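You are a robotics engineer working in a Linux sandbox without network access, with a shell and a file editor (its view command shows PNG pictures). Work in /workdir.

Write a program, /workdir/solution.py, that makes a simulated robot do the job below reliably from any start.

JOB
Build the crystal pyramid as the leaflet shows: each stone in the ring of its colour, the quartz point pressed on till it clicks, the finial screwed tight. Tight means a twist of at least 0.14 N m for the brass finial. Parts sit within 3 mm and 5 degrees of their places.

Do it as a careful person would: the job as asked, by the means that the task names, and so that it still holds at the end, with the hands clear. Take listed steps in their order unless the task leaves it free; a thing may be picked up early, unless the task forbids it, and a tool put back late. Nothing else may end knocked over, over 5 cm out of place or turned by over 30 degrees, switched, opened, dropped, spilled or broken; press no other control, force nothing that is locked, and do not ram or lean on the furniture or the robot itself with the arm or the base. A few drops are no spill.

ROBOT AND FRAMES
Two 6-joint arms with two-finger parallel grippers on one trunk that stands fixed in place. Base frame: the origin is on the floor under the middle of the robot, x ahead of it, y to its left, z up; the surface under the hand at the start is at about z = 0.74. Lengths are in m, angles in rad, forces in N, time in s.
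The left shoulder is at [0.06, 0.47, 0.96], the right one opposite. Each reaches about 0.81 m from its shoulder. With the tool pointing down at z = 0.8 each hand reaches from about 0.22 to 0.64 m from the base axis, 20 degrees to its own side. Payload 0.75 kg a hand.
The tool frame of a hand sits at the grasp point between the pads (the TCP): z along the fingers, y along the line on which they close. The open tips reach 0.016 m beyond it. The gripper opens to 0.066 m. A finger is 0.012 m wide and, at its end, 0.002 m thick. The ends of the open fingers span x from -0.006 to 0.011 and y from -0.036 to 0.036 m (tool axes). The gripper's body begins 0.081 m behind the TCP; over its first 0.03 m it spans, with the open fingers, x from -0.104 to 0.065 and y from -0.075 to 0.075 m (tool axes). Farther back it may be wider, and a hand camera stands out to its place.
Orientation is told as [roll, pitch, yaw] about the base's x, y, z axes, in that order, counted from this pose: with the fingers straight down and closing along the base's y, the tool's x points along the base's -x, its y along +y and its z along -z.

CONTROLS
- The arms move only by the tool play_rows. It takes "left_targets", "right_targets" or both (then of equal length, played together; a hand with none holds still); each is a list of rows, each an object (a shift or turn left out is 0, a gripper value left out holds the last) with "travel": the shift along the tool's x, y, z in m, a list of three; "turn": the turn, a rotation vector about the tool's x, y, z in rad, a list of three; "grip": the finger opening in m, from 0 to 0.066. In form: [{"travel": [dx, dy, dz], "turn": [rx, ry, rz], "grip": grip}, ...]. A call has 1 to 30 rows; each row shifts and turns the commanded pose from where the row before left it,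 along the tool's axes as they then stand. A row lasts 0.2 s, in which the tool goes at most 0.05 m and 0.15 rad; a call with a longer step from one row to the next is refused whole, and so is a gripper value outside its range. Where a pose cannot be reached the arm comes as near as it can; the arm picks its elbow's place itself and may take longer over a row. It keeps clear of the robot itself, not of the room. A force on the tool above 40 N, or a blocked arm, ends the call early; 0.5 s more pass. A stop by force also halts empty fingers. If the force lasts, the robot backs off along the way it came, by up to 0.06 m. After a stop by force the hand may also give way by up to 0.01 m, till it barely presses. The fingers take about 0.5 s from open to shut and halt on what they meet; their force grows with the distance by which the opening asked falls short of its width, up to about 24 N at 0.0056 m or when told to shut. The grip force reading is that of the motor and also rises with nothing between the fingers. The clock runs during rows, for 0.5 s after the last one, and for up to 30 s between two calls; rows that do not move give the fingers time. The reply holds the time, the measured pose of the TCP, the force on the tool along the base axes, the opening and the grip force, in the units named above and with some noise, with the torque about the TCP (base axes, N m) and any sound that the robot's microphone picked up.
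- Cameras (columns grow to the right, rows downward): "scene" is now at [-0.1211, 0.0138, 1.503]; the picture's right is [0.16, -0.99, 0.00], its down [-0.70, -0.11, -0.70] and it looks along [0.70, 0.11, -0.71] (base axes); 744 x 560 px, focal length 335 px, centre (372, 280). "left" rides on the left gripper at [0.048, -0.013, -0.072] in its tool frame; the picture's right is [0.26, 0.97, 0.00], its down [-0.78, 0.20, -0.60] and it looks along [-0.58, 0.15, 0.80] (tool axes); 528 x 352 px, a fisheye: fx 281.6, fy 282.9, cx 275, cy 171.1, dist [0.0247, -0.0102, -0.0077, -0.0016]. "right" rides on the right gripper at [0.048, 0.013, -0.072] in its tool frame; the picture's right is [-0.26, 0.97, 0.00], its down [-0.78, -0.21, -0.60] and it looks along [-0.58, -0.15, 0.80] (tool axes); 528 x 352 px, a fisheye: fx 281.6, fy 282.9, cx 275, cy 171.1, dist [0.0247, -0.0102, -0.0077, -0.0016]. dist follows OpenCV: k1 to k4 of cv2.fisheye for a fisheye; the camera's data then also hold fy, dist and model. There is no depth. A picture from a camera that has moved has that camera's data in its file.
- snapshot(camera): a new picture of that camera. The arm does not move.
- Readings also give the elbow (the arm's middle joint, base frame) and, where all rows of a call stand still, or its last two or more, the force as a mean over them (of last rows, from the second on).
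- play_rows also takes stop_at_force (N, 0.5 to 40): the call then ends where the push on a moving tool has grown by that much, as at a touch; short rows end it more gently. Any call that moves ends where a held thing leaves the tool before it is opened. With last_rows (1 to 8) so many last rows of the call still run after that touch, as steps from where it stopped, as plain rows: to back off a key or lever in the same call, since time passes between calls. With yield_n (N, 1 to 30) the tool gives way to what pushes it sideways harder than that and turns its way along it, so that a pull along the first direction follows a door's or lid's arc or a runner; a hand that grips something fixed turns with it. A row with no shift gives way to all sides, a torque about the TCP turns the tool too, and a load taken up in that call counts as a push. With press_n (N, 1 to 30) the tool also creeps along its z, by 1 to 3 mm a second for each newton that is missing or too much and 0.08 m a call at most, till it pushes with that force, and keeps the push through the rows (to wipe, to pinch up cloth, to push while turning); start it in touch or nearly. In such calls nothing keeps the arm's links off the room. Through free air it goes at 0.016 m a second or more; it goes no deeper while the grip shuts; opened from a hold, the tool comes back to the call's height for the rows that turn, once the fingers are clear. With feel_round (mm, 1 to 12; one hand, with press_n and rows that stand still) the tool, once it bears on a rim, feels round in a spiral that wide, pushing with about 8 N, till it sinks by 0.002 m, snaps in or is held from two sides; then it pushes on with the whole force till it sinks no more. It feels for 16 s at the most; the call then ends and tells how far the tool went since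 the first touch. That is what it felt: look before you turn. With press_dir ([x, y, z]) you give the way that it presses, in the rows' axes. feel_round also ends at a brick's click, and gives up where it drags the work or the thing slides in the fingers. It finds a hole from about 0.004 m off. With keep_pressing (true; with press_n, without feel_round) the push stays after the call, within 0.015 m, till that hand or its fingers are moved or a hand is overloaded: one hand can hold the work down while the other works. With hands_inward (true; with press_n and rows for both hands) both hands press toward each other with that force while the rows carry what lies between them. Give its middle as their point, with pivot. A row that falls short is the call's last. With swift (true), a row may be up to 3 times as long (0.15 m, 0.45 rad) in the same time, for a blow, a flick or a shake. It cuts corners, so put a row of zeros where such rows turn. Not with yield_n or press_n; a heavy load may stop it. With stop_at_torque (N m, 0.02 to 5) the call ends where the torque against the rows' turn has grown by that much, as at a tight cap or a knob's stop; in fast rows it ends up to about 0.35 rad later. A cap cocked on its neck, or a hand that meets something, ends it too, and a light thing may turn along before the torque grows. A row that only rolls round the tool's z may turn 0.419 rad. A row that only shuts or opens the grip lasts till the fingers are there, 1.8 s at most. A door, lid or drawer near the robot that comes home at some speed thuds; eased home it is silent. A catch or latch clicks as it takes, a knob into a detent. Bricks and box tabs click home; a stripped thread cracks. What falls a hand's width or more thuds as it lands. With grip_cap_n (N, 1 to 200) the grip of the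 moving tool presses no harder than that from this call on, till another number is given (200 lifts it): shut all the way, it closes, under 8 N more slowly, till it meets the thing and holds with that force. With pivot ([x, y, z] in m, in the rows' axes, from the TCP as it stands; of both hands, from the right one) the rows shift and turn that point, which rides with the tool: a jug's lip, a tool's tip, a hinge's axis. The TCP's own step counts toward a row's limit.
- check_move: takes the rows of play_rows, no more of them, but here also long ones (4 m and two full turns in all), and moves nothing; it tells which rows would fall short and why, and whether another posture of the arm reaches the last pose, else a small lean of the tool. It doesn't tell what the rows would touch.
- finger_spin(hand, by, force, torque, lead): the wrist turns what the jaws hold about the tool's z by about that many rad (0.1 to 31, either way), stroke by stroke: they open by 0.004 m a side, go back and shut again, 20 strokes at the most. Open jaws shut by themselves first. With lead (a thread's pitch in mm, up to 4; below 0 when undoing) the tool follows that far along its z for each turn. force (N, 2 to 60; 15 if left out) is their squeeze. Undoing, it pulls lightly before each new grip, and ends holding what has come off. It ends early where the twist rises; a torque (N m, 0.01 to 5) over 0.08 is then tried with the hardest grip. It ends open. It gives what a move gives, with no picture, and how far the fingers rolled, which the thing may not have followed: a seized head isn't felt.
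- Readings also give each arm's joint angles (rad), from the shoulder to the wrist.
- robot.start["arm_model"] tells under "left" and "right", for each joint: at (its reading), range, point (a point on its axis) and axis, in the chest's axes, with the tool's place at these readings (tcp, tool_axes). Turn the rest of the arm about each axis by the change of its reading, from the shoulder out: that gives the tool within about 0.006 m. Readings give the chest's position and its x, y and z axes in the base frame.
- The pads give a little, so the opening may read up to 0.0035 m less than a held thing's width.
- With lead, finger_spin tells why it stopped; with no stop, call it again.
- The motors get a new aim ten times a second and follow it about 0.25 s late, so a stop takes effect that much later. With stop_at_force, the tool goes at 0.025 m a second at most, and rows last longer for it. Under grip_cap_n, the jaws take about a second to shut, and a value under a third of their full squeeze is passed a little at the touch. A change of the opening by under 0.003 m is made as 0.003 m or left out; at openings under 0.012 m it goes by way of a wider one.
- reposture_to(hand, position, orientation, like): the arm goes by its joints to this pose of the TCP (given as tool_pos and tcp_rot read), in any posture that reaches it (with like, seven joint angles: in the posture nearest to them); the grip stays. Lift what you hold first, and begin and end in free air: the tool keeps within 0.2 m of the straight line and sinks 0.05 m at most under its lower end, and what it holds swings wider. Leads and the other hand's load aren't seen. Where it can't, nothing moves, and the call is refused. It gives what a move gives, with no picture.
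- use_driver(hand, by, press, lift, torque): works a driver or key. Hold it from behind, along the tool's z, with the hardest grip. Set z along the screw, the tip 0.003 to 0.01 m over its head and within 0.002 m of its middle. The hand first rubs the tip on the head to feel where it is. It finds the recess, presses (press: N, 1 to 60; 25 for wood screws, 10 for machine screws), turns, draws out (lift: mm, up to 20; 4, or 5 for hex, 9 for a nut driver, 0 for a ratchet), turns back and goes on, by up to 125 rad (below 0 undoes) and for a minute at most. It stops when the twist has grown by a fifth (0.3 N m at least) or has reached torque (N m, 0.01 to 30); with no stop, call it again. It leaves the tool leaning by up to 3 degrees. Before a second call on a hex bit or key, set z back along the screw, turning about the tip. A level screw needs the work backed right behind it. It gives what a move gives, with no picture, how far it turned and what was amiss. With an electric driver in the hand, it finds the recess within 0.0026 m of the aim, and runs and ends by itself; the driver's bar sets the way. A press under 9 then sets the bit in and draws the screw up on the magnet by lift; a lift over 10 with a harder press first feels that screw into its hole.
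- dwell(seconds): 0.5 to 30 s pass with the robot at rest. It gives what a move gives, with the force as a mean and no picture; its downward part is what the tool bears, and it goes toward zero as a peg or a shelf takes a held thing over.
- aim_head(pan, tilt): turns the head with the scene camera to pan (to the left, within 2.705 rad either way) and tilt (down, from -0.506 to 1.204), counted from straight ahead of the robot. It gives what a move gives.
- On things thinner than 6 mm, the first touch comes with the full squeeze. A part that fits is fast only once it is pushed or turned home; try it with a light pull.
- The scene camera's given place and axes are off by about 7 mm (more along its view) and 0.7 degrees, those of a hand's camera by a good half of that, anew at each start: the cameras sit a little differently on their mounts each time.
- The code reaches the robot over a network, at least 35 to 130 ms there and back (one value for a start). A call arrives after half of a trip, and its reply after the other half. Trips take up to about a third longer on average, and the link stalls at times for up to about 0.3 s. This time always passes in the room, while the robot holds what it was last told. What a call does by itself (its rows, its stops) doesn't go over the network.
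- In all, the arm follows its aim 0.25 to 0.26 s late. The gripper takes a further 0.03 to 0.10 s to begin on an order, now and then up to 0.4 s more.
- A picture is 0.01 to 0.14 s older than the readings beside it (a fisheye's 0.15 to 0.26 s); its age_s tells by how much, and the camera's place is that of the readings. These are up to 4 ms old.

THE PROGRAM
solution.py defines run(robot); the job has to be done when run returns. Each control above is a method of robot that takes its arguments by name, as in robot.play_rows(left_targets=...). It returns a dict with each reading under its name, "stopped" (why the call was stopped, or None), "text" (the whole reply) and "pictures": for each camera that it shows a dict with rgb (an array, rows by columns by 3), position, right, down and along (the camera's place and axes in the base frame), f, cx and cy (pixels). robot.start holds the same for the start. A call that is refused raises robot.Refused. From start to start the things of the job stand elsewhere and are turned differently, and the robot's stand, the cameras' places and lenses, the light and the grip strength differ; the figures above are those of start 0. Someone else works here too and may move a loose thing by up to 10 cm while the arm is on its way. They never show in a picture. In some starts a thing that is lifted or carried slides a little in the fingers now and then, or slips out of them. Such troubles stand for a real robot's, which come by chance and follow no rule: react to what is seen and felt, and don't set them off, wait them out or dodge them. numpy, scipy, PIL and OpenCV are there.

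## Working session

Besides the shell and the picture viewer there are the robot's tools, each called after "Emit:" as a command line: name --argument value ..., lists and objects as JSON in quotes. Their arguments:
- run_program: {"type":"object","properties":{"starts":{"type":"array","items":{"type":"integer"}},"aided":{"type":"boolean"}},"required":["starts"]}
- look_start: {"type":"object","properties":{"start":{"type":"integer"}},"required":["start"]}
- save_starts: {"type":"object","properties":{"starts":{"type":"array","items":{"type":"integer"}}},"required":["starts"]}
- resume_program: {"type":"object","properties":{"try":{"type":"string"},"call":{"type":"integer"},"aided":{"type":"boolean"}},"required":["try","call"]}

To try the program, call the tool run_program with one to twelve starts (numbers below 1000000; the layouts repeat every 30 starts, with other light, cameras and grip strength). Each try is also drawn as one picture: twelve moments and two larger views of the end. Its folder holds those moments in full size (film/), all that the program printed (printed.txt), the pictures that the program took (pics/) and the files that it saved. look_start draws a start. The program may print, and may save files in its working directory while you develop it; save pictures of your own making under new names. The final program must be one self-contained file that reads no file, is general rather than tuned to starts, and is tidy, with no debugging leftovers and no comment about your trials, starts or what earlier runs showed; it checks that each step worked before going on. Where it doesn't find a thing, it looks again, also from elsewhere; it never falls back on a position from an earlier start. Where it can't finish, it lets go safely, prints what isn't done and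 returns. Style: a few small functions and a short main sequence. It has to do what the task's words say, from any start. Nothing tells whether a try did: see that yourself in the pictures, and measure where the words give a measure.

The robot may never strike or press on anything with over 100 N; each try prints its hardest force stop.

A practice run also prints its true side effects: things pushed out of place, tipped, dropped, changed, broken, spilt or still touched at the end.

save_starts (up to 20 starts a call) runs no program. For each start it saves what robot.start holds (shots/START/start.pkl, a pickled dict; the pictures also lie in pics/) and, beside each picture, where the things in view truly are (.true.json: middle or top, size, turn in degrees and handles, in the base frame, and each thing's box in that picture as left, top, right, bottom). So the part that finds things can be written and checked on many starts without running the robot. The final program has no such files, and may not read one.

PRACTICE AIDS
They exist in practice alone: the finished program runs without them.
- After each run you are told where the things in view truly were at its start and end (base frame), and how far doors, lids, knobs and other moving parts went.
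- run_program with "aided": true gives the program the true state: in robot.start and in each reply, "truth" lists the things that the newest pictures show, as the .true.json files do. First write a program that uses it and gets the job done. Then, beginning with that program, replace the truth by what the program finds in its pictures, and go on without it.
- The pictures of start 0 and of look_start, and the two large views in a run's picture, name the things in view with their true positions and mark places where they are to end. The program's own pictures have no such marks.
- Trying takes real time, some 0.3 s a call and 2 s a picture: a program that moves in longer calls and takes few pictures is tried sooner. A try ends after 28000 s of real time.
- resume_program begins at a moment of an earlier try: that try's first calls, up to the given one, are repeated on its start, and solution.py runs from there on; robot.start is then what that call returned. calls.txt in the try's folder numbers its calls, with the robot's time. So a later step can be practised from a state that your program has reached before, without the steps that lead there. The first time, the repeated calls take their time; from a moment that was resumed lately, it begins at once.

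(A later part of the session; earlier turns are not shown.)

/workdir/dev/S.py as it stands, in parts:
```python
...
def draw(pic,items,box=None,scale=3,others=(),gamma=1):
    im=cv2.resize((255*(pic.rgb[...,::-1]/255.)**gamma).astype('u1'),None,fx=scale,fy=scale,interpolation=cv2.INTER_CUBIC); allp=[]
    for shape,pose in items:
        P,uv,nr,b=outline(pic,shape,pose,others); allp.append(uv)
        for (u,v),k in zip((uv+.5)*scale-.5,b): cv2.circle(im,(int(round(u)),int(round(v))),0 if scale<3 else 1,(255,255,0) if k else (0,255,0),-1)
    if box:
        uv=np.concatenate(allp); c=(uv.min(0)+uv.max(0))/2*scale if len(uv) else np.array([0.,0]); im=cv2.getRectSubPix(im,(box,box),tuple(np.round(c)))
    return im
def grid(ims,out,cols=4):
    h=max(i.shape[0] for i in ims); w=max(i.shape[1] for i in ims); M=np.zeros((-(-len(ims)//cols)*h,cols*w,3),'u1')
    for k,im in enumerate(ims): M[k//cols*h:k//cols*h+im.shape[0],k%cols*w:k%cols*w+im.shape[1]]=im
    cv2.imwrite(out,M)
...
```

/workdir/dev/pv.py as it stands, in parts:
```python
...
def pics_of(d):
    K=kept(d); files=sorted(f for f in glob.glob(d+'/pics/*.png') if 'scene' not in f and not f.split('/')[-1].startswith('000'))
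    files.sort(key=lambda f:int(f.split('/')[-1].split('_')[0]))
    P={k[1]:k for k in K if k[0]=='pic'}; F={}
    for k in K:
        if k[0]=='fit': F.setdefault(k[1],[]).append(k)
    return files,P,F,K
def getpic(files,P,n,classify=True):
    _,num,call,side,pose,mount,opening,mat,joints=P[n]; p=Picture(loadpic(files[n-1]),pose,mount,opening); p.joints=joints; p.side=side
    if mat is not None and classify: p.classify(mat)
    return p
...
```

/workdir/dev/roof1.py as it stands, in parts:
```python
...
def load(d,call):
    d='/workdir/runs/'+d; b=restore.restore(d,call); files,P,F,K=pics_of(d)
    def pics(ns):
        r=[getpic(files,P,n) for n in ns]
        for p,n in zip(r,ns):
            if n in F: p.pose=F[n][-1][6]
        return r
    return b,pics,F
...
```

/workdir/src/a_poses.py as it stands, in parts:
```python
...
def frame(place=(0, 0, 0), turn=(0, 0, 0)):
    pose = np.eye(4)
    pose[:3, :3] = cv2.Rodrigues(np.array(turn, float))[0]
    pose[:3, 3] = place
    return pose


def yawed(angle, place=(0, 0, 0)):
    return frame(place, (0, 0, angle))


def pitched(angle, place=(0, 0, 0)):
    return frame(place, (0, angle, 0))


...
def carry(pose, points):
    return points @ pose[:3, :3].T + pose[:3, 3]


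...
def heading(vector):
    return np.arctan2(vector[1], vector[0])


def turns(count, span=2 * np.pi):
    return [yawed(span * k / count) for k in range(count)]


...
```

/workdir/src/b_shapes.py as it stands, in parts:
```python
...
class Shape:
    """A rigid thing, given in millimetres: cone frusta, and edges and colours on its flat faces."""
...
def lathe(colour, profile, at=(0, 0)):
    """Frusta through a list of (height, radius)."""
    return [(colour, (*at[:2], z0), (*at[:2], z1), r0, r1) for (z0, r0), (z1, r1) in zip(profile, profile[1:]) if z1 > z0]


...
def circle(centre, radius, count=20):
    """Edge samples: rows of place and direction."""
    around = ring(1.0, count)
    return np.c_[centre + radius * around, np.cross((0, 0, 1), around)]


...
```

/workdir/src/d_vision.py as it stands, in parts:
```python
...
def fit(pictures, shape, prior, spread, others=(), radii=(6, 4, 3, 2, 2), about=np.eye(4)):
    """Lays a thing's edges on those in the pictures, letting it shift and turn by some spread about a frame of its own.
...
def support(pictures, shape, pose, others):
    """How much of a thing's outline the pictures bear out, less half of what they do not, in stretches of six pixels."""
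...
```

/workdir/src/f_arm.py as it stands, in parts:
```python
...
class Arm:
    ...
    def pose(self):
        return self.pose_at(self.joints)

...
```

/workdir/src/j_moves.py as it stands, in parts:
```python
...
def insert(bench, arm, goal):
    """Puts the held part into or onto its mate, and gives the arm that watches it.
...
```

```bash
cd /workdir && cat src/i_plan.py; sed -n 1,40p src/g_calib.py
```

```text
# ---------------------------------------------------------------------------------------------- planning

SPARE_TO_TAKE, SPARE_TO_LEAVE, LEAST_GAP, TOLL = 0.012, 0.008, 0.0015, 4
Plan = collections.namedtuple('Plan', 'cost arm grasp goal')
NO_PLAN = Plan(np.inf, None, None, None)


class Space:
    """The obstacles about a hand with some opening; those with a finite toll can be cleared away."""

    def __init__(self, arm, clouds, opening, tolls=np.inf):
        self.arm, self.points, self.blocks, self.tolls = arm, np.concatenate(clouds), hand_blocks(opening, arm.side), tolls
        self.owners = np.repeat(np.arange(len(clouds)), [len(cloud) for cloud in clouds])

    def gaps(self, pose):
        """The gap between the hand and each obstacle, the table last, up to 0.03."""
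        local, gaps = carry(inv(pose), self.points), np.full(self.owners[-1] + 2, 0.03)
        near = (np.abs(local - (-0.02, 0, -0.12)) < (0.12, 0.11, 0.17)).all(1)
        np.minimum.at(gaps, self.owners[near], gaps_to_blocks(self.blocks, local[near]))
        gaps[-1] = min(carry(pose, HAND_EDGES)[:, 2].min() - TABLE, 0.03)
        return gaps

    def gaps_on_the_way(self, pose):
        return np.minimum(self.gaps(pose), self.gaps(raised(pose, 0.025)))

    def strain(self, pose, rise):
        """How awkward it is to come down to a pose from some height: tight, tilted or at the end of the reach."""
        if abs(pose[2, 1]) > 0.35 or pose[2, 2] > -0.5:
            return np.inf
        slack = self.arm.slack(pose)
        if min(slack, self.arm.slack(raised(pose, rise))) < 0.03:
            return np.inf
        gaps, stretch = self.gaps_on_the_way(pose), norm(pose[:3, 3] - WRIST * pose[:3, 2] - shoulder(self.arm.side))
        tight = np.where(gaps < LEAST_GAP, self.tolls, 0.006 / np.maximum(gaps, LEAST_GAP) - 0.2).sum()
        return tight + 0.2 / slack + 20 * max(stretch - 0.52, 0) + 6 * (1 + pose[2, 2])


class Planner:
    """Plans grips and places for one part. Loose parts in the way cost a toll; reserved points are kept clear of."""

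    def __init__(self, bench, part, toll=np.inf, reserved=()):
        self.bench, self.part, self.toll = bench, part, toll
        self.reserved = [points[points[:, 2] < TABLE + part.height + 0.02] for points in reserved]
        self.loose, self.obstacles = bench.loose(part), bench.obstacles(part)
        self.tolls = np.array([np.inf, *(toll if thing in self.loose else np.inf for thing in bench.things(part)), np.inf])

    def space(self, arm, spare):
        return Space(arm, self.obstacles, self.part.width + spare, self.tolls)

    def shunning(self, pose):
        """The extra strain of tool poses like those with which the part has given trouble."""
        return sum(2 * np.exp(-norm(screw(inv(old) @ pose) * (10, 10, 10, 2, 2, 2)) ** 2) for old in self.part.shunned)

    def grips(self, arm):
        """The grips in which the hand's body clears the part; it strains to hold it off its pinch point, or the tie frame aslant."""
        part, body = self.part, hand_blocks(0, arm.side)[4:]
        return [(40 * (abs((grip @ PAD)[2, 3] - part.pinch[2]) + abs(grip[2, 0]) * (part.shape is TIE)), grip) for grip in part.grips
                if gaps_to_blocks(body, carry(inv(grip), part.shape.skin)).min() > 0.004]

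    def grasps(self, arm):
        """For each grip, its easiest turn where the part is: the strain, the grip and the tool pose in the part's frame."""
        part, space, found = self.part, self.space(arm, SPARE_TO_TAKE), []
        for extra, grip in self.grips(arm):
            options = [turn @ grip for turn in turns(part.order)]
            strains = [space.strain(part.pose @ grasp, 0.04) + self.shunning(part.pose @ grasp) for grasp in options]
            found += [(min(strains) + extra, grip, options[int(np.argmin(strains))])] if min(strains) < np.inf else []
        return found

    def best(self, arm, options, goal, facing=None):
        """The easiest of the grasps with which the part can also be brought to a goal; the camera likes to face a place."""
        space, best = self.space(arm, SPARE_TO_LEAVE), NO_PLAN
        for cost, grip, grasp in cheapest_first(options):
            for turn in turns(self.part.order) if cost < best.cost else []:
                tool = goal @ turn @ grip
                total = cost + space.strain(tool, self.part.depth + 0.04) + self.shunning(tool)
                if facing is not None:
                    total += 0.4 + 4 * (facing - tool[:3, 3])[:2] @ tool[:2, 0]
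                if total < best.cost:
                    best = Plan(total, arm, grasp, tool @ inv(grasp))
        return best

    def seating(self, ideal=False):
        """The easiest way to seat the part, taking it where it is or at an ideal place. The finial is held straight, to be spun."""
        plinth, least_upright, plans = self.bench.plinth.pose, 0.999 if self.part.shape is FINIAL else 0.8, []
        for arm in self.bench.arms:
            options = [(extra, grip, grip) for extra, grip in self.grips(arm)] if ideal else self.grasps(arm)
            options = [option for option in options if -option[1][2, 2] > least_upright]
            plans.append(self.best(arm, options, plinth @ self.part.seat, plinth[:3, 3]))
        return cheapest_first(plans)[0]

    def free_spots(self, arm, stances):
        """A few resting poses with room about them, within reach of an arm and handy for the left one."""
        bench, part, places = self.bench, self.part, slab_points(0.22, 0.66, -0.4, 0.56, TABLE, 0.012)
        floor, bare = (Floor(bench.mat, bench.obstacles(part, *gone) + self.reserved) for gone in ([], self.loose))
        moved, spots, chosen = norm((places - part.pose[:3, 3])[:, :2], axis=1), [], []
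        for stance in stances:
            pinches = places[:, None] + [carry(stance @ turn, part.pinch) for turn in turns(4)]
            left, own = (norm((pinches - shoulder(side))[..., :2], axis=2).min(1) for side in (1, arm.side))
            drawbacks = [left - 0.48, 8 * (left - 0.55), own - 0.55, 0.32 - left, 0.27 - places[:, 0], 0.04 - moved]
            costs = 2 * moved + 20 * np.maximum(drawbacks, 0).sum(0)
            points = carry(stance, part.shape.skin[::len(part.shape.skin) // 60 + 1])
            room, bare_room = floor.room(places, points), bare.room(places, points)
            totals = costs + np.where(room > 0.016, 0.04 / room.clip(0.016, 0.05), self.toll + 0.04 / bare_room.clip(0.016, 0.05))
            spots += [(totals[k], frame(places[k]) @ stance) for k in np.flatnonzero((bare_room > 0.016) & (totals < np.inf))]
        for cost, spot in cheapest_first(spots)[:400]:
            if all(norm(spot[:2] - other[:2]) > 0.04 for _, other in chosen):
                chosen.append((cost, spot))
        return chosen[:6]

    def resting(self, options):
        """The easiest way to stand the part somewhere handy with one of each arm's grasps; failing that, to lay it down."""
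        part, plans = self.part, [NO_PLAN]
        for stances in (turns(1 if part.order > 4 else 4, np.pi / 2), part.lying([self.bench.arms[0].bearing(part.pose[:3, 3])])):
            for arm, own in options.items():
                for cost, spot in self.free_spots(arm, stances) if own else []:
                    plan = self.best(arm, own, spot)
                    plans.append(plan._replace(cost=plan.cost + cost))
            if cheapest_first(plans)[0].arm:
                break
        return cheapest_first(plans)[0]

    def ferrying(self):
        return self.resting({arm: self.grasps(arm) for arm in self.bench.arms})

    def routes(self):
        """Ways to slide the plinth into easy reach of the left arm, best first, as the poses passed."""
        floor, routes = Floor(self.bench.mat, self.bench.obstacles(self.part, *self.loose)), []
        start, yaw, edge = self.part.pose[:3, 3], heading(self.part.pose[:, 0]), PLINTH.marks[:96:2, :3]
        ends, loose = slab_points(0.28, 0.54, -0.05, 0.4, TABLE, 0.01), [part.skin[::5] for part in self.loose]
        reaches = norm((ends - shoulder(1))[:, :2], axis=1)
        drawbacks = 4 * np.maximum(reaches - 0.43, 0) + 5 * np.maximum(0.34 - ends[:, 0], 0)
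        for end_yaw in (yaw, np.round(yaw / (np.pi / 2)) * np.pi / 2):
            rooms = floor.room(ends, carry(yawed(end_yaw), edge))
            for k, share in itertools.product(np.flatnonzero((np.abs(reaches - 0.44) < 0.05) & (rooms > 0.016)), (0.5, 0.75, 1)):
                via = start + (ends[k] - start) * (share, 1 - share, 0)
                places = np.r_[np.linspace(start, via, 8), np.linspace(via, ends[k], 8)[1:]]
                route = [yawed(np.interp(n, (1, 8), (yaw, end_yaw)), place) for n, place in enumerate(places)]
                gaps = floor.gaps[floor.cells(np.array([carry(pose, edge) for pose in route]))].min(1)
                if gaps.min() >= min(gaps[0] - 0.001, 0.012):
                    back = inv(route[3:])[:, :2]
                    blocking = sum(np.abs(back[..., :3] @ points.T + back[..., 3:]).max(1).min() < 0.11 for points in loose)
                    cost = norm(np.diff(places, axis=0), axis=1).sum() + 0.1 * blocking + 0.1 * abs(end_yaw - yaw)
                    routes.append((cost + drawbacks[k] + 0.003 / rooms[k], route))
        return [route for _, route in cheapest_first(routes)]

    def sliding(self, arm):
        """The best route for the plinth along which a grip on its rim lasts, as the goal of a plan."""
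        space = self.space(arm, SPARE_TO_LEAVE)
        for route in self.routes()[:60]:
            plans = [NO_PLAN]
            for grasp in (turn @ grip for turn in turns(4) for grip in self.part.grips):
                if all(arm.slack(pose @ grasp) > 0.15 for pose in route):
                    cost = np.mean([space.strain(pose @ grasp, 0.04) for pose in route[::2]]) + self.shunning(route[0] @ grasp)
                    plans.append(Plan(cost, arm, grasp, route))
            if cheapest_first(plans)[0].arm:
                return cheapest_first(plans)[0]
        return NO_PLAN

    def in_the_way(self, plan, route):
        """The loose parts that hinder a plan on which the part passes some poses, and the points that must stay clear."""
        tools = [pose @ plan.grasp for pose in (self.part.pose, *route)]
        passed = np.concatenate([carry(pose, self.part.shape.skin) for pose in route])
        space, tree = Space(plan.arm, [self.bench.clutter] + [part.skin for part in self.loose], self.part.width + SPARE_TO_TAKE), KDTree(passed[:, :2])
        gaps = np.min([space.gaps_on_the_way(tool) for tool in tools], 0)[1:]
        parts = [part for part, gap in zip(self.loose, gaps) if gap < LEAST_GAP or tree.query(part.skin[:, :2])[0].min() < 0.014]
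        return parts, [passed] + [carry(tool, HAND.skin) for tool in tools]
# ---------------------------------------------------------------------------------------------- calibration

# Three straight edges of a finger, in millimetres, y counted from its pad.
FINGER_EDGES = np.array([[(-1.12, -0.14, 16.85), (-21.76, 5.61, -40.06)], [(4.76, -0.15, 16.8), (-1.12, -0.14, 16.85)],
                         [(17.63, 21.29, -27.52), (7.69, -0.2, 22.19)]])


def find_mount(arm, pictures):
    """The camera's true place on the hand, from the outline of the open fingers."""
    steps = np.linspace(0.08, 0.92, 16)[:, None]
    edges = [np.c_[(a + steps * (b - a) + (0, OPEN / 2 / MM, 0)) * (1, side, 1), np.tile(unit(b - a) * (side, 1, side), (16, 1))]
             for a, b in FINGER_EDGES for side in (1, -1)]
    fingers, blend = Shape(marks=edges), copy.copy(pictures[0])
    blend.pose, blend.fingers, blend.light = MOUNTS[arm.side], [], np.mean([picture.light for picture in pictures], 0)
    points, _, normals, _ = outline(blend, fingers, np.eye(4), ())
    shifts = np.stack(np.meshgrid(*[np.arange(-0.016, 0.0161, 0.0016)] * 3), -1).reshape(-1, 3)
    pixels, bright = blend.project(points + shifts[:, None]), np.log(blend.light.mean(2) + 0.05)
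    scores = (sample(bright, pixels + 4 * normals) - sample(bright, pixels - 4 * normals)).mean(1)
    pose, quality, _ = fit([blend], fingers, frame(shifts[scores.argmax()]), [0.005] * 3 + [0.0045] * 3, radii=(5, 3, 2, 2, 2))
    if quality < 0.5:
        raise Trouble('the fingers do not show in the hand camera')
    return inv(pose) @ MOUNTS[arm.side]


def views_of(arm, target, heights):
    """Tool poses at some heights whose camera shows the target clear of the fingers, the easiest first."""
    poses, sight = [], arm.mount[:3, :3] @ unit(np.array([0, -0.28, 1]))
    for swing, tilt, lean, height in itertools.product((-1.1, -0.6, 0, 0.6, 1.1), (0, 0.25, 0.5, 0.75), (-0.25, 0, 0.25), heights):
        pose = pointing(arm.bearing(target) + swing, tilt) @ frame(turn=(lean, 0, 0))
        eye, ray = carry(pose, arm.mount[:3, 3]), pose[:3, :3] @ sight
        pose[:3, 3] = target - eye + ray * (height + eye[2] - target[2]) / ray[2]
        if arm.slack(pose) > 0.1 and pose[0, 3] > 0.26:
            poses.append((abs(swing) + abs(tilt - 0.25) + 2 * abs(lean) + 0.2 / arm.slack(pose), pose))
    return [pose for _, pose in sorted(poses, key=lambda pair: pair[0])]


def most_unlike(arm, poses, count):
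    """Some of the poses, as unlike each other in their joint angles as can be."""
    joints, chosen = np.array([arm.joints_for(pose) * (1, 1, 1, 1, 1, 0.5) for pose in poses]), [0][:len(poses)]
    while len(chosen) < min(count, len(poses)):
```

```bash
cd /workdir && cat > dev/fin2.py <<'EOF'
import sys; sys.path.insert(0,'/workdir/dev')
from pv import *
files,P,F,K=pics_of('/workdir/runs/021_start166'); files=files[len(files)-len(P):]
def prof(x): return Shape(lathe('brass',[(0,x[0]),(x[1],x[0]),(x[2],x[3]),(x[4],x[5]),(x[6],x[7]),(x[8],0.3)]))
def sphere(n):
    k=np.arange(n)+0.5; return [yawed(2.39996*i)@pitched(np.arccos(1-2*i/n)) for i in k]
x0=np.array([8,4,6,12.5,17,14,24,10,30.]); sh=prof(x0); mid=frame((0,0,0.0145))
ims=[]
for ns in ((15,16),(153,154,155),(156,157),(230,231,232),(253,254),(255,256)):
    ps=[getpic(files,P,n) for n in ns]; fs=[f for n in ns for f in F.get(n,[]) if f[2]=='FINIAL']
    if not fs: print(ns,'no fits'); continue
    best=max(fs,key=lambda f:f[5]); c=carry(best[4],np.array([0,0,0.013]))
    t=time.time(); fs=[fit(ps,sh,frame(c)@R@inv(mid),[0.003]*3+[0.4,0.4,0.1],(),(8,6,4,3,2,2),mid) for R in sphere(30)]
    fs.sort(key=lambda r:-r[1]); print(ns,(c*1000).round(),'%.1fs'%(time.time()-t),'old %.2f'%best[5],*['%.2f/%.2f/%d'%(r[1],r[0][2,2],support(ps,sh,r[0],())) for r in fs[:8]])
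    ims+=[draw(p,[(sh,fs[0][0])],260,3 if norm(p.pose[:3,3]-c)>0.13 else 2,gamma=0.8) for p in ps]
grid(ims,'/tmp/v.png',5)
EOF
python3 dev/fin2.py; grep -n "look_for finial\|look_at_seat finial\|search finial" runs/021_start166/notes.txt | cut -c1-160
```

```text
(15, 16) [430. 153. 780.] 1.5s old 0.76 0.65/-0.30/21 0.63/-0.23/20 0.62/0.03/19 0.62/-0.33/21 0.59/0.60/19 0.59/-0.09/14 0.59/0.06/22 0.59/-0.95/15
(153, 154, 155) [388. 137. 927.] 2.7s old 0.24 0.35/-0.22/4 0.33/-0.36/7 0.33/-0.10/6 0.32/0.11/7 0.32/-0.00/5 0.32/-0.04/6 0.31/0.49/8 0.31/0.44/6
(156, 157) [361. 340. 753.] 1.8s old 0.93 0.90/-0.08/55 0.87/0.77/51 0.87/0.20/53 0.85/0.38/51 0.84/0.90/52 0.84/0.95/53 0.82/-0.77/45 0.81/-0.51/52
(230, 231, 232) [388. 138. 927.] 2.1s old 0.23 0.33/0.25/7 0.31/0.56/3 0.30/-0.12/8 0.30/-0.25/4 0.30/-0.48/-1 0.30/0.74/9 0.29/0.52/9 0.28/-0.31/3
(253, 254) [387. 137. 928.] 1.5s old 0.24 0.34/0.04/9 0.32/0.81/4 0.32/-0.17/2 0.32/0.39/1 0.32/0.53/0 0.31/0.56/5 0.31/0.31/5 0.31/-0.15/1
(255, 256) [419. 281. 751.] 1.1s old 0.79 0.90/0.60/21 0.89/0.62/20 0.88/-0.27/23 0.86/0.31/22 0.85/0.50/20 0.84/0.99/21 0.82/-0.23/21 0.80/-0.22/21
6:  28  2015   look_at_seat finial 
10:  34  2028   look_for finial 
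11:  34  2028    search finial  0.36@[287 550 753]L 0.26@[343 541 755]L 0.21@[314 534 755]L 0.13@[371 531 754]L
560: 546  3177   look_at_seat finial 
564: 552  3190   look_for finial 
565: 552  3190    search finial  0.79@[362 340 741]
960: 711  3573    search finial  0.92@[360 287 754]L
998: 759  3681     search finial  0.85@[408 278 740]
1032: 804  3787   look_at_seat finial 
1036: 810  3800   look_for finial 
1037: 810  3800    search finial  0.72@[364 306 741]
1110: 902  4004   look_at_seat finial 
1114: 908  4017   look_for finial 
1115: 908  4017    search finial  0.86@[420 281 740]
```

View /tmp/v.png

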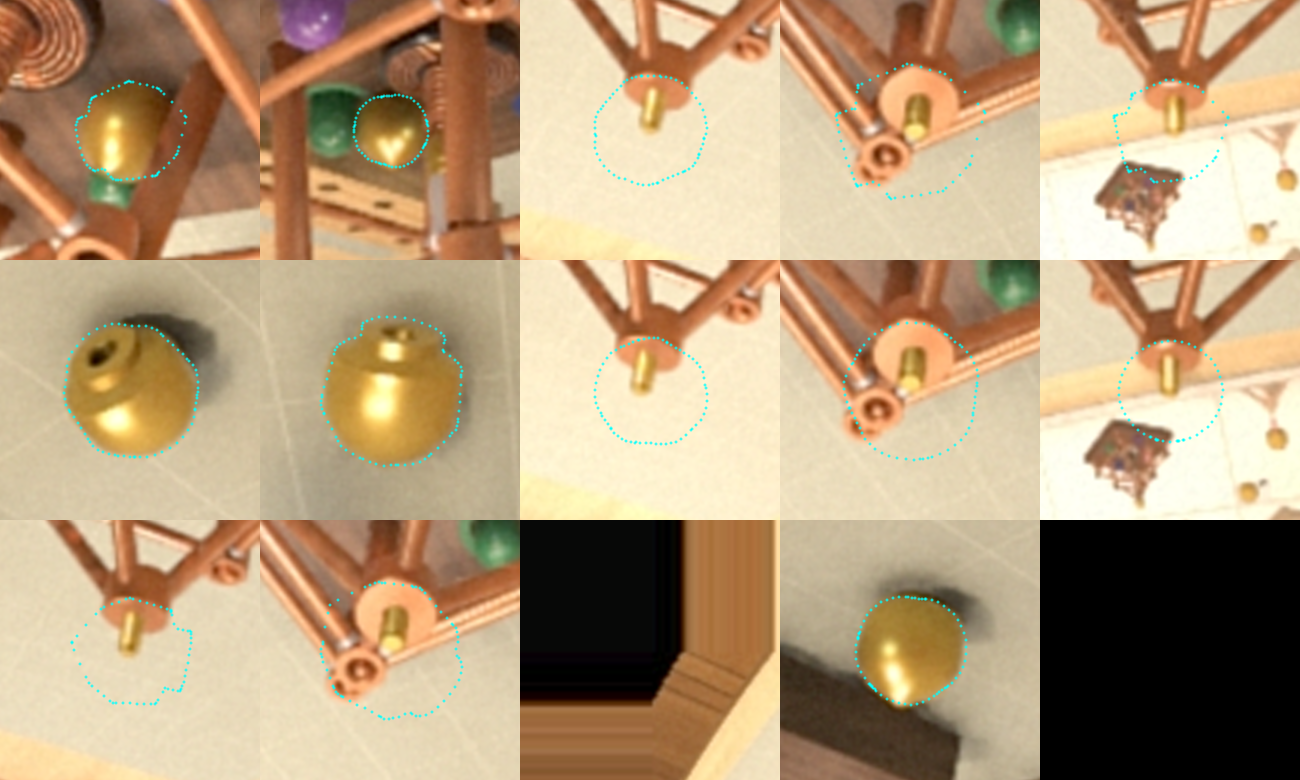

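```bash
cd /workdir && ls shots | head -3; f=$(grep -l finial shots/*/pics/*.true.json | head -1); python3 - <<EOF
import json
d=json.load(open("$f"))
d=d if isinstance(d,list) else d.get('things',d)
for t in d:
    if 'finial' in json.dumps(t): print(t)
EOF
cat dev/build.py; sed -n 1,200p dev/trace.py 2>/dev/null | cut -c1-220 | head -120; ls dev
```

```text
0
1
10
import sys,glob
TRACED="\nTRACED = 'get_bearings calibrate look_around fit_part ferry pick set_down insert take_stock look_for put_aside post_watcher screw_tight click_home inspect straighten check_landing wring look_at_seat take_off'.split()\n"
def source(): return ''.join(open(f).read() for f in sorted(glob.glob('/workdir/src/*.py')))
def traced(extra=''): return source()+extra+TRACED+open('/workdir/dev/trace.py').read()
if __name__=='__main__':
    open('/workdir/solution.py','w').write((source() if sys.argv[1:]==['final'] else traced(''.join(open(f).read() for f in sys.argv[1:]))).rstrip()+'\n')


# ---- development tracing (not part of the final program)
import pickle as _pk, time as _tm, traceback as _tb
np.set_printoptions(suppress=True, linewidth=250, precision=1)
_D = {'n': 0, 't': 0, 'depth': 0, 'pic': 0, 'bench': None}
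def note(*a):
    with open('notes.txt', 'a') as f: print('%4d %5.0f' % (_D['n'], _D['t']), ' ' * _D['depth'], *[round(float(x), 2) if isinstance(x, (float, np.floating)) else x for x in a], file=f)
def keep(*a):
    with open('keep.pkl', 'ab') as f: _pk.dump(a, f)
class _Log:
    def __init__(s, robot):
        s._r, s.start, s.Refused = robot, robot.start, robot.Refused
        s._put('start', {}, robot.start)
    def _put(s, name, kw, o):
        d = {k: v for k, v in o.items() if k != 'pictures'}; _D['t'] = d.get('t', _D['t'])
        with open('log.pkl', 'ab') as f: _pk.dump((_D['n'], name, kw, d), f)
    def __getattr__(s, name):
        def call(**kw):
            if _D['t'] > 3600: raise RuntimeError('sim time cap')
            try: o = getattr(s._r, name)(**kw)
            except s.Refused as e: note('REFUSED', name, e); raise
            _D['n'] += 1; s._put(name, kw, o)
            odd = {k: v for k, v in o.items() if not k.startswith(('left_', 'right_', 'chest', 'head pan')) and k not in ('t', 'text', 'pictures', 'truth') and v and 'joints allow' not in k and 'changed by as much' not i
            opts = {k: v for k, v in kw.items() if k in ('press_n', 'feel_round', 'stop_at_force', 'stop_at_torque')}
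            if odd and name != 'snapshot': note('>', name, opts, odd)
            return o
        return call
def _short(x):
    if isinstance(x, (Part, Arm)): return x.name
    if isinstance(x, Plan): return 'plan(%.1f %s %s)' % (x.cost, x.arm and x.arm.name, None if x.grasp is None else round(np.degrees(np.arcsin(-x.grasp[2, 0]))))
    if isinstance(x, np.ndarray) and x.shape == (4, 4): return str(np.round(x[:3, 3] * 1e3).astype(int))
    if isinstance(x, (bool, str)): return str(x)
    return ''
def _wrap(name):
    f = globals()[name]
    def g(*a, **k):
        quiet = False
        if not quiet: note(name, *[s for s in map(_short, a) if s], _short(a[2].pose) if name == 'pick' else '')
        _D['depth'] += 1
        try: r = f(*a, **k)
        except Trouble as e:
            if not hasattr(e, 'told'): note('TROUBLE', e); e.told = 1
            raise
        finally: _D['depth'] -= 1
        if quiet: note(name, _short(r))
        return r
    globals()[name] = g
for _n in TRACED:
    if _n in globals(): _wrap(_n)
_NAMES = {id(v): k for k, v in list(globals().items()) if isinstance(v, Shape)}; _NAMES.update({id(v): k for k, v in STONE.items()})
_fit, _picture, _plumb, _grip, _binit, _search, _check_seat, _solve = fit, Arm.picture, Arm.plumb, Arm.grip, Bench.__init__, Bench.search, Bench.check_seat, solve_offsets
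def fit(pictures, shape, pose, spread, others=(), *a, **k):
    r = _fit(pictures, shape, pose, spread, others, *a, **k); p = pictures[0]
    if len(pictures) <= 3 and hasattr(p, 'number') and id(shape) in _NAMES:
        for p in pictures: keep('fit', getattr(p, 'number', 0), _NAMES[id(shape)], pose, r[0], r[1], p.pose, [(_NAMES.get(id(o.shape)), o.pose) for o in others], spread)
        if getattr(p, 'number', 0) >= _D['pic'] - 1: note('fit', '#%d' % p.number, _NAMES[id(shape)], 'q%.2f' % r[1], 'c%.2f' % colour_match(pictures, shape, r[0], others), screw(inv(pose) @ r[0]) * 1e3)
    return r
def _pic(s):
    p = _picture(s); _D['pic'] += 1; p.number = _D['pic']; keep('pic', p.number, _D['n'], s.side, p.pose, s.mount, s.opening, s.mat, s.joints); return p
def _z(s): return (s.load.pose[2, 3] - TABLE) * 1e3 if s.load else ((s.pose @ PAD)[2, 3] - TABLE) * 1e3
def _pl(s, goal, step=0.02, **k):
    r = _plumb(s, goal, step, **k); miss = (s.pose @ PAD - goal @ PAD)[:3, 3] * 1e3
    keep('plumb', _D['n'], s.side, goal, s.pose, step, k, r)
    if k: note('touch', 'MET' if r else '', miss, 'z', _z(s), np.array(s.reply[s.name + '_ft_force']))
    return r
def _pressing(name):
    f = getattr(Arm, name)
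    def g(s, *a, **k):
        before = s.pose; r = f(s, *a, **k)
        note('pressed' if name != 'roll' else 'rolled', name, a, r or '', (s.pose - before)[:3, 3] * 1e3, 'z', _z(s), np.array(s.reply[s.name + '_ft_force']), 'j6 %.2f T %.2f gf %.0f' % (s.joints[5], s.reply[s.name + '_t
    setattr(Arm, name, g)
for _n in ('feel', 'push', 'roll'): _pressing(_n)
def _gr(s, o, *a, **k):
    r = _grip(s, o, *a, **k)
    if o == 0: note('grip', s.opening * 1e3)
    return r
def _bi(s, robot): _binit(s, robot); _D['bench'] = s
def _se(s, thing, *a, **k):
    r = _search(s, thing, *a, **k); note('search', thing.name, k.get('level', ''), *['%.2f@%s%s' % (e, _short(p), '' if p[2, 2] > 0.7 else 'L') for e, p in r]); return r
_search_build = Bench.search_build
def _sb(s, thing, *a, **k):
    r = _search_build(s, thing, *a, **k); note('search_build', thing.name, *['%.2f@%s up%.2f' % (e, _short(p), p[2, 2]) for e, p in r]); return r
Bench.search_build = _sb
def _ins(s, part, *a):
    _check_seat(s, part, *a)
    note('check_seat', part.name, 'FITTED' if part.fitted else 'SEATED' if part.seated else 'NONE' if part.pose is None else 'LOOSE', '' if part.pose is None else screw(inv(s.plinth.pose @ part.seat) @ part.pose) * 1e3)
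_near = Bench.near_seat
def _ns(s, part, seat, pictures, *a):
    r = _near(s, part, seat, pictures, *a)
    if a and r is not None: note('gap', (r[2, 3] - (s.plinth.pose @ part.seat)[2, 3]) * 1e3)
    return r
Bench.near_seat = _ns
def solve_offsets(arms, sightings, plinths):
    r = _solve(arms, sightings, plinths); E = np.array([screw(inv(a.pose_at(j) @ a.lens @ seen) @ r[k]) for a, j, k, seen, _ in sightings]) * 1e3
    note('solved', len(sightings), 'rms', np.sqrt((E ** 2).mean(0)), 'lens', np.array([norm((a.lens - a.mount)[:3, 3]) * 1e3 for a in arms])); return r
Arm.picture, Arm.plumb, Arm.grip, Bench.__init__, Bench.search, Bench.check_seat = _pic, _pl, _gr, _bi, _se, _ins
def _plan_note(name):
    f = getattr(Planner, name)
    def g(s, *a, **k):
        r = f(s, *a, **k); note(name, s.part.name, 'ideal' if k else '', _short(r)); return r
    setattr(Planner, name, g)
for _n in ('seating', 'resting', 'sliding'): _plan_note(_n)
def _state():
    b = _D['bench']
    return dict(bench={k: v for k, v in b.__dict__.items() if k not in ('robot', 'arms', 'plinth', 'rack', 'parts', 'sightings', 'roof')},
                arms=[{k: v for k, v in a.__dict__.items() if k not in ('robot', 'reply', 'load')} for a in b.arms],
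                parts=[{k: v for k, v in p.__dict__.items() if k in ('pose', 'last_rest', 'shunned', 'missed', 'fitted', 'fast', 'seated')} for p in [b.plinth, b.rack] + b.parts],
                sightings=[(s[0].side, *s[1:]) for s in b.sightings])
def _checkpoint(name):
    f = globals()[name]
    def g(*a, **k): keep('state', _D['n'], name, _short(a[-1]), _state()); return f(*a, **k)
    globals()[name] = g
for _n in ('fit_part', 'take_stock'): _checkpoint(_n)
_run = run
def run(robot):
    try: _run(_Log(robot))
    except Exception: note(_tb.format_exc()); print(_tb.format_exc()[-300:])
    keep('state', _D['n'], 'end', '', _state()); note('END cpu', _tm.process_time())
S.py
ba.pkl
ba_finger.py
ba_plinth.py
base0.py
base1.py
build.py
cal10.pkl
dims.py
dry.py
ds10.py
ds7.py
ends.py
entered.py
exp2.py
exp3.py
fin1.py
fin2.py
finger.pkl
found10.pkl
held.py
held_eval.py
hole.py
ins.py
kin.py
land.py
lay.pkl
lay10.pkl
lay22.pkl
lay30.pkl
logwrap.py
look1.py
look2.py
look3.py
look4.py
m.sh
mont.py
n.sh
ov.py
plot.py
pv.py
qcol.py
restore.py
resume.py
rivals.py
roam_test.py
roof1.py
roof2.py
rv.py
sag.py
seat_eval.py
seatv.py
sil.py
sil2.py
sil3.py
sil4.py
sil5.py
sil6.py
slips.py
st1.py
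stone_set.py
sub.py
ties.py
top.py
trace.py
traits.pkl
truth.py
views.py
vis0.py
wr.py
x_bear.py
x_probe.py
x_screw.py
x_stock.py
x_tie.pyTraceback (most recent call last):
  File "<stdin>", line 2, in <module>
FileNotFoundError: [Errno 2] No such file or directory: ''
```

```bash
cd /workdir && cat src/f_arm.py; sed -n 40,80p src/g_calib.py
```

```text
# ---------------------------------------------------------------------------------------------- the arms

ELBOW_OFFSET, UPPER_ARM, FOREARM, WRIST, REACH = 0.0595, 0.3001, 0.3001, 0.1998, 0.6025
JOINT_LOW, JOINT_HIGH = np.array([-2.5, -1.7, 0.3, -2.9, 0.2, -3.0]), np.array([2.5, 1.215, 3.0, 2.9, 2.15, 3.0])
JOINT_PLAY = np.array([0.002, 0.0115, 0.005, 0.0014, 0.0025, 0.0014])
JOINT_SAG = np.array([0, 0.018, 0.012, 0, 0, 0])
JOINT_STIFFNESS = np.array([120, 220, 180, 50, 130, 10])
DECK_FRONT, DECK_TOP = 0.18, 0.845
OPEN = 0.066


def shoulder(side):
    return np.array([0.06, 0.47 * side, 0.96])


def forward(joints, side):
    return (yawed(-side * joints[0], shoulder(side)) @ pitched(joints[1]) @ pitched(joints[2], (ELBOW_OFFSET, 0, UPPER_ARM))
            @ yawed(-side * joints[3], (0, 0, FOREARM)) @ pitched(joints[4]) @ yawed(-side * joints[5]) @ frame((0, 0, WRIST)))


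def inverse(pose, side):
    """The elbow-up joint angles for a tool pose; out of reach, the elbow comes out straight."""
    wrist = pose[:3, 3] - WRIST * pose[:3, 2] - shoulder(side)
    upper, crook = np.hypot(ELBOW_OFFSET, UPPER_ARM), np.arctan2(ELBOW_OFFSET, UPPER_ARM)
    bend = np.arccos(np.clip((wrist @ wrist - upper ** 2 - FOREARM ** 2) / (2 * upper * FOREARM), -1, 1))
    lift = np.arctan2(norm(wrist[:2]), wrist[2]) - np.arctan2(FOREARM * np.sin(bend), upper + FOREARM * np.cos(bend))
    hand = (yawed(heading(wrist)) @ pitched(lift + bend))[:3, :3].T @ pose[:3, :3]
    return np.array([-side * heading(wrist), lift - crook, bend + crook, -side * heading(hand[:, 2]),
                     np.arccos(np.clip(hand[2, 2], -1, 1)), -side * np.arctan2(hand[2, 1], -hand[2, 0])])


class Arm:
    """One arm: its readings, its calibration, what it holds and its basic moves."""
    shape = HAND

    def __init__(self, robot, name):
        self.robot, self.name, self.side = robot, name, 1 if name == 'left' else -1
        self.offsets, self.base, self.tool = np.zeros(6), np.eye(4), np.eye(4)
        self.mount, self.lens, self.mat, self.left_bound = MOUNTS[self.side], MOUNTS[self.side], None, 0.62
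        self.load, self.hold, self.first_hold, self.heard = None, None, None, ''
        self.note(robot.start)
        self.sent, self.taut, self.adrift = self.joints, np.zeros(6), True

    def note(self, reply):
        read = frame(reply[self.name + '_tool_pos'], Rotation.from_euler('xyz', reply[self.name + '_tcp_rot']).as_rotvec())
        self.joints, self.opening, self.reply = inverse(read @ DOWN, self.side), reply[self.name + '_width'], reply
        self.heard += str(reply.get('heard') or '')
        if self.load:
            self.load.pose = self.pose @ self.hold

    @property
    def pose(self):
        return self.pose_at(self.joints)

    def pose_at(self, joints):
        return self.base @ forward(joints + self.offsets, self.side) @ self.tool

    def joints_for(self, pose):
        return inverse(inv(self.base) @ pose @ inv(self.tool), self.side) - self.offsets

    def room(self, joints):
        """The hand's gap to the robot's deck, as the controller reckons it, and to the furniture at the table's left end."""
        read = carry(forward(joints, self.side), HAND.skin)
        deck = np.maximum(read[:, 0] - DECK_FRONT, read[:, 2] - DECK_TOP).min()
        return min(deck, self.left_bound - carry(self.pose_at(joints), HAND.skin)[:, 1].max())

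    def slack(self, pose):
        """How far the arm would be from its limits at a pose, in radians; below zero it is out of reach."""
        joints = self.joints_for(pose)
        slack = min((joints - JOINT_LOW).min(), (JOINT_HIGH - joints).min(), joints[2] + self.offsets[2] - JOINT_LOW[2])
        return slack if slack < 0 else min(slack, 18 * self.room(joints))

    def within_reach(self, pose):
        """The pose, drawn in towards the shoulder as far as need be."""
        wrist = carry(inv(self.base) @ pose, np.array([0, 0, -WRIST])) - shoulder(self.side)
        excess = norm(wrist[:2]) - max(REACH ** 2 - wrist[2] ** 2, 0) ** 0.5
        return frame(-max(excess, 0) * unit(wrist * (1, 1, 0))) @ pose

    def bearing(self, place):
        return heading(place[:2] - shoulder(self.side)[:2])

    def rest_pose(self):
        place = np.array([0.28, 0.47 * self.side, 1.05])
        return pointing(self.bearing(place), 0, place)

    def rows(self, path):
        poses = [forward(joints, self.side) for joints in [self.sent, *path]]
        for before, after in zip(poses, poses[1:]):
            step = screw(inv(before) @ after)
            count = int(max(norm(step[:3]) / 0.048, norm(step[3:]) / 0.145)) + 1
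            for k in range(count):
                travel = frame(turn=-step[3:] * k / count)[:3, :3] @ step[:3] / count
                yield {'travel': travel.tolist(), 'turn': (step[3:] / count).tolist()}

    def play(self, path, grip=None, **options):
        """Sends the arm through a list of joint angles, a row each. Gives the reason if it was stopped."""
        rows, stopped = list(self.rows(path)), None
        if grip is not None:
            rows[0]['grip'] = float(np.clip(grip, 0, OPEN))
        while rows and not stopped:
            self.note(self.robot.play_rows(**{self.name + '_targets': rows[:30]}, **options))
            rows, stopped = rows[30:], self.reply['stopped'] or next((key for key in self.reply if 'out of reach' in key), None)
        self.sent, self.adrift = self.joints if stopped else path[-1], self.adrift or bool(stopped)
        if self.load and self.opening < 0.4 * self.load.width:
            lost, self.load = self.load, None
            lost.pose, lost.seated = lost.pose if lost.shape is PLINTH else None, False
            raise Trouble(f'the {lost.name} has slipped out of the fingers')
        return stopped

    def steer(self, path, grip=None, **options):
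        """Follows a list of tool poses from where the arm is, taking up each joint's play where it turns back.

        Tells whether it met something; that is a trouble unless the options ask to stop at a force.
        """
        commands, last, command = [], self.joints, self.sent
        for goal in (self.joints_for(self.within_reach(pose)) for pose in path):
            taut = np.clip(self.taut + (goal - last) / 0.002, -1, 1)
            command = command + goal - last + (taut - self.taut) * JOINT_PLAY
            commands.append(command)
            self.taut, last = taut, goal
        stopped = self.play(commands, grip, **options)
        if stopped and not options:
            raise Trouble(stopped)
        return bool(stopped)

    def glide(self, goal, grip=None):
        self.steer(between(self.pose, goal, 0.012), grip)

    def plumb(self, goal, step=0.02, **options):
        """Goes straight down or up to a pose, slowing towards the end; what is amiss sideways is put right at once."""
        height = self.pose[2, 3] - goal[2, 3]
        count = int(1.5 * abs(height) / step) + 1
        return self.steer([raised(goal, height * (1 - np.sin(np.pi / 2 * (k + 1) / count))) for k in range(count)], **options)

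    def touch(self, goal, force=8):
        """Goes gently down towards a pose, and tells whether it met something on the way."""
        return self.plumb(goal, 0.004, stop_at_force=force)

    def feel(self):
        """Feels round for a hole under the held part."""
        self.play([self.sent], press_n=8, press_dir=(-self.pose[2, :3]).tolist(), feel_round=4)
        self.reposture(self.joints)

    def push(self, force, wobble):
        """Pushes straight down while circling a little. The soft arm has to be aimed slantwise for that, the way it gives."""
        slopes = np.array([(self.pose_at(self.joints + 1e-6 * joint) - self.pose)[:3, 3] for joint in np.eye(6)])
        gives, start = unit(1e12 * slopes.T @ (slopes[:, 2] / JOINT_STIFFNESS)), self.pose_at(self.sent)
        shifts = np.r_[np.zeros((14, 3)), ring(wobble, 14), np.zeros((2, 3))] if wobble else np.zeros((18, 3))
        self.play([self.joints_for(frame(shift) @ start) for shift in shifts],
                  press_n=float(min(force * gives[2], 30)), press_dir=(-gives @ self.pose[:3, :3]).tolist())
        self.reposture(self.joints)

    def roll(self, wrist, **options):
        """Turns the last joint alone to an angle, counted anticlockwise from above. Gives the reason if it was stopped."""
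        turn = wrist * self.side - self.sent[5]
        return self.play(np.linspace(self.sent, self.sent + (0, 0, 0, 0, 0, turn), int(abs(turn) / 0.143) + 2)[1:], **options)

    def grip(self, opening):
        self.play([self.sent], opening)

    def arc(self, start, end):
        """Joint angles on the way between two sets of them, with no sag under the straight line."""
        first, last = forward(start, self.side), forward(end, self.side)
        count = int(max(norm(last[:3, 3] - first[:3, 3]) / 0.028, np.abs(end - start).max() / 0.09)) + 2
        for share in (1 - np.cos(np.pi * np.arange(1, count + 1) / count)) / 2:
            pose = forward(start + share * (end - start), self.side)
            lifted = inverse(raised(pose, max(first[2, 3] + share * (last[2, 3] - first[2, 3]) - pose[2, 3], 0)), self.side)
            yield lifted if lifted[2] > JOINT_LOW[2] else start + share * (end - start)

    def sweep(self, goal, grip=None):
        """Moves by the joints to a pose in free air."""
        if self.slack(goal) < -0.03:
            raise Trouble('a pose is out of reach')
        end = self.joints_for(goal) - JOINT_SAG
        if self.adrift:
            self.reposture(self.joints)
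        self.taut = np.clip(self.taut + (end - self.sent) / 0.01, -1, 1)
        stopped = self.play(list(self.arc(self.sent, end)), grip)
        if stopped:
            raise Trouble(stopped)

    def reposture(self, joints):
        """Goes to some joint angles as an absolute aim, after which the commanded pose is known again."""
        pose = forward(joints, self.side)
        self.note(self.robot.reposture_to(hand=self.name, position=pose[:3, 3].tolist(), like=np.insert(joints, 2, 0).tolist(),
                                          orientation=Rotation.from_matrix((pose @ DOWN)[:3, :3]).as_euler('xyz').tolist()))
        self.sent, self.adrift = joints, False

    def picture(self):
        picture = Picture(self.robot.snapshot(camera=self.name)['pictures'][self.name], self.pose @ self.lens, self.mount, self.opening)
        picture.joints = self.joints
        if self.mat is not None:
            picture.classify(self.mat)
        return picture


    while len(chosen) < min(count, len(poses)):
        chosen.append(int(norm(joints[:, None] - joints[chosen], axis=2).min(1).argmax()))
    return [poses[k] for k in sorted(chosen, key=lambda k: joints[k, 5])]


def find_plinth(picture, guess, others=(), reach=0.09):
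    """The plinth's pose as one hand picture shows it, with the share of its edges found and their information."""
    survey = Survey([picture], guess[:2, 3] - 0.13 - reach, guess[:2, 3] + 0.13 + reach)
    _, pose = next(survey.search(PLINTH, [yawed(heading(guess[:, 0]) + turn) for turn in np.arange(-0.24, 0.25, 0.06)]))
    return fit([picture], PLINTH, pose, [0.03] * 3 + [0.1] * 3, others, radii=(10, 8, 6, 4, 3, 2, 2))


def solve_offsets(arms, sightings, plinths):
    """Sets each arm's joint offsets, base, tool and lens so that they explain all sightings, and gives the plinth poses.

    A sighting is (arm, joint angles, number of the plinth pose, plinth in the camera, information matrix).
    """
    whiteners = [inv(np.linalg.cholesky(inv(information) + np.diag([0.0003] * 3 + [0.0018] * 3) ** 2)) for *_, information in sightings]
    own_spreads = [0.04] * 6 + [0.0015, 0.0015, 0.001] + [0.001, 0.001, 0.002, 0.003, 0.003]
    spreads = np.r_[own_spreads, own_spreads, np.tile([0.02, 0.02, 0.05], len(plinths))]
    centre = np.concatenate([np.zeros(28)] + [np.r_[pose[:2, 3], heading(pose[:, 0])] for pose in plinths])

    def adopt(numbers):
        for arm, own in zip(arms, numbers[:28].reshape(2, 14)):
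            arm.offsets, arm.base, arm.tool = own[:6], frame(own[6:9]), frame((*own[9:11], 0), (*own[12:], 0))
            arm.lens = frame(own[11] * unit(PAD[:3, 3] - arm.mount[:3, 3])) @ arm.mount
        return [yawed(yaw, (x, y, TABLE)) for x, y, yaw in numbers[28:].reshape(-1, 3)]

    def misses(numbers):
        placed = adopt(numbers)
        errors = [screw(inv(arm.pose_at(joints) @ arm.lens @ seen) @ placed[k]) for arm, joints, k, seen, _ in sightings]
        return np.concatenate([w @ e for w, e in zip(whiteners, errors)] + [(numbers - centre) / spreads])

    rough = least_squares(misses, centre, x_scale=spreads, max_nfev=3).x
    return adopt(least_squares(misses, rough, x_scale=spreads, loss='soft_l1', f_scale=2, max_nfev=5).x)
```

```bash
cd /workdir && f=$(ls shots/0/pics/*.true.json shots/0/*.true.json 2>/dev/null| head -1); head -c 700 $f; echo; grep -il "finial" -r shots --include=*.json | head -3; grep -rih "finial" runs/021_start166/*.txt --include=printed.txt | head -3;  ls runs/021_start166 | head -20; cat dev/x_stock.py | head -40
```

```text
{"time_s": 0.0, "things": [{"name": "walnut plinth", "centre": [0.395, 0.044, 0.753], "size": [0.184, 0.184, 0.026], "yaw": -90.0, "tilt": 0, "foot_top_z": [0.74, 0.766], "box": [63, -67, 228, 112]}, {"name": "tall copper post", "centre": [0.482, 0.365, 0.803], "size": [0.012, 0.012, 0.113], "yaw": -90.0, "tilt": 0, "foot_top_z": [0.746, 0.859], "box": [338, 143, 359, 188]}, {"name": "tall copper post", "centre": [0.482, 0.325, 0.803], "size": [0.012, 0.012, 0.113], "yaw": -90.0, "tilt": 0, "foot_top_z": [0.746, 0.859], "box": [313, 135, 330, 179]}, {"name": "tall copper post", "centre": [0.482, 0.285, 0.803], "size": [0.012, 0.012, 0.113], "yaw": -90.0, "tilt": 0, "foot_top_z": [0.746, 0.85
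Trouble: the finial does not go home.
Trouble: the finial is not in the fingers.
Trouble: the place of the finial is out of reach.
calls.txt
film
film.png
keep.pkl
log.pkl
notes.txt
pics
printed.txt
solution.py
def go(b):
    todo = [k for k, p in enumerate(b.parts) if not p.fitted][0]; first = [True]
    def step(b, count):
        if first.pop() if first else False: raise Trouble('resumed')
        fit_parts(b, count)
    try:
        persist(b, step, min(todo + 1, len(b.parts)) if todo < 16 else len(b.parts))
        persist(b, inspect)
    except Trouble as e: print('FAILED', e)
    for a in b.arms: park(b, a)
    print([p.name for p in b.parts if not p.fitted])
```

```bash
cd /workdir && cat > dev/fin3.py <<'EOF'
import sys; sys.path.insert(0,'/workdir/dev')
from pv import *
files,P,F,K=pics_of('/workdir/runs/021_start166'); files=files[len(files)-len(P):]
KNOB=Shape(lathe('brass',[(-1.2,8),(2.8,8),(4.8,12.5),(15.8,14),(22.8,10),(28.8,0.3)]),[circle(np.array([0,0,-1.2]),3,12),circle(np.array([0,0,-1.2]),7.8,28)])
ways=[np.eye(4)]+[turn@pitched(lean) for lean in np.radians([30,55,80,105,130,155]) for turn in turns(int(18*np.sin(lean)))]
mid=frame((0,0,0.013)); print(len(ways))
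def scores(p,c):
    out=[]
    for w in ways:
        T=fit([p],KNOB,frame(c)@w@inv(mid),[0.002]*3+[0.06]*3,(),(6,3,2),mid)[0]; out.append((support([p],KNOB,T,()),T))
    return out
if __name__=='__main__':
    ims=[]
    for n in (156,157,141,160,169,184,218,237,106,108,109,158,257,256,44):
        p=getpic(files,P,n); 
        if n!=256: best=max([f for f in F[n] if f[2]=='FINIAL'],key=lambda f:f[5])
        else: best=max([f for f in F[255]+F.get(256,[]) if f[2]=='FINIAL'],key=lambda f:f[5])
        c=carry(best[4],np.array([0,0,0.013])); t=time.time(); s=scores(p,c); o=np.argsort([-x[0] for x in s])
        print(n,'%.1fs'%(time.time()-t),'upright',s[0][0],*['%d:(%d,%d)'%(s[k][0],np.degrees(np.arccos(s[k][1][2,2])),np.degrees(heading(s[k][1][:,2]))) for k in o[:7]])
        ims.append(draw(p,[(KNOB,s[o[0]][1])],260,3 if norm(p.pose[:3,3]-c)>0.13 else 2,gamma=0.8))
    grid(ims,'/tmp/v.png',5)
EOF
python3 dev/fin3.py
```

```text
77
156 1.7s upright 21.5 33:(105,-42) 32:(101,-20) 31:(103,-65) 29:(153,-108) 28:(53,52) 28:(80,148) 27:(79,0)
157 1.1s upright 26.0 35:(105,-17) 30:(104,-1) 28:(29,-46) 27:(131,0) 27:(79,-18) 26:(54,177) 26:(26,139)
141 1.8s upright 24.5 32:(99,-18) 26:(129,107) 26:(153,-97) 24:(1,45) 24:(103,-105) 24:(53,24) 24:(28,-41)
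160 1.7s upright 19.0 29:(129,139) 28:(128,53) 28:(105,150) 28:(128,1) 27:(129,26) 26:(80,-104) 26:(131,83)
169 1.9s upright 17.0 31:(128,0) 26:(106,-20) 21:(28,-133) 21:(80,62) 21:(106,-3) 20:(105,-131) 20:(130,-167)
184 1.4s upright 26.5 35:(79,-101) 32:(105,101) 32:(129,60) 30:(55,-105) 29:(131,86) 29:(29,-50) 28:(29,137)
218 1.4s upright 24.5 27:(80,85) 27:(104,127) 26:(105,18) 26:(54,129) 26:(130,82) 25:(130,57) 24:(0,-65)
237 1.5s upright 24.5 36:(105,144) 31:(30,133) 29:(104,168) 29:(131,163) 28:(103,130) 27:(54,125) 27:(80,170)
106 1.3s upright 28.0 29:(54,176) 29:(103,149) 28:(53,-27) 28:(55,-50) 28:(103,126) 28:(0,-43) 27:(81,146)
108 1.5s upright 18.5 31:(155,53) 29:(129,81) 29:(79,83) 27:(155,94) 26:(79,64) 26:(30,-88) 25:(104,84)
109 1.0s upright 21.5 35:(104,82) 31:(29,-1) 31:(79,79) 29:(28,89) 29:(129,83) 28:(129,55) 28:(30,44)
158 1.2s upright 21.0 26:(26,-89) 26:(28,173) 25:(30,4) 24:(156,-3) 24:(152,47) 23:(105,103) 23:(29,-41)
257 1.4s upright 27.0 30:(55,155) 29:(105,-82) 28:(28,-46) 28:(30,136) 27:(28,0) 27:(0,-32) 26:(29,45)
256 1.1s upright 20.0 25:(130,-5) 23:(157,-101) 23:(104,-21) 22:(54,79) 22:(104,145) 21:(107,0) 21:(79,84)
44 1.0s upright 24.5 32:(157,-156) 29:(130,166) 29:(81,-19) 28:(153,-105) 27:(27,91) 27:(28,41) 27:(30,0)
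```

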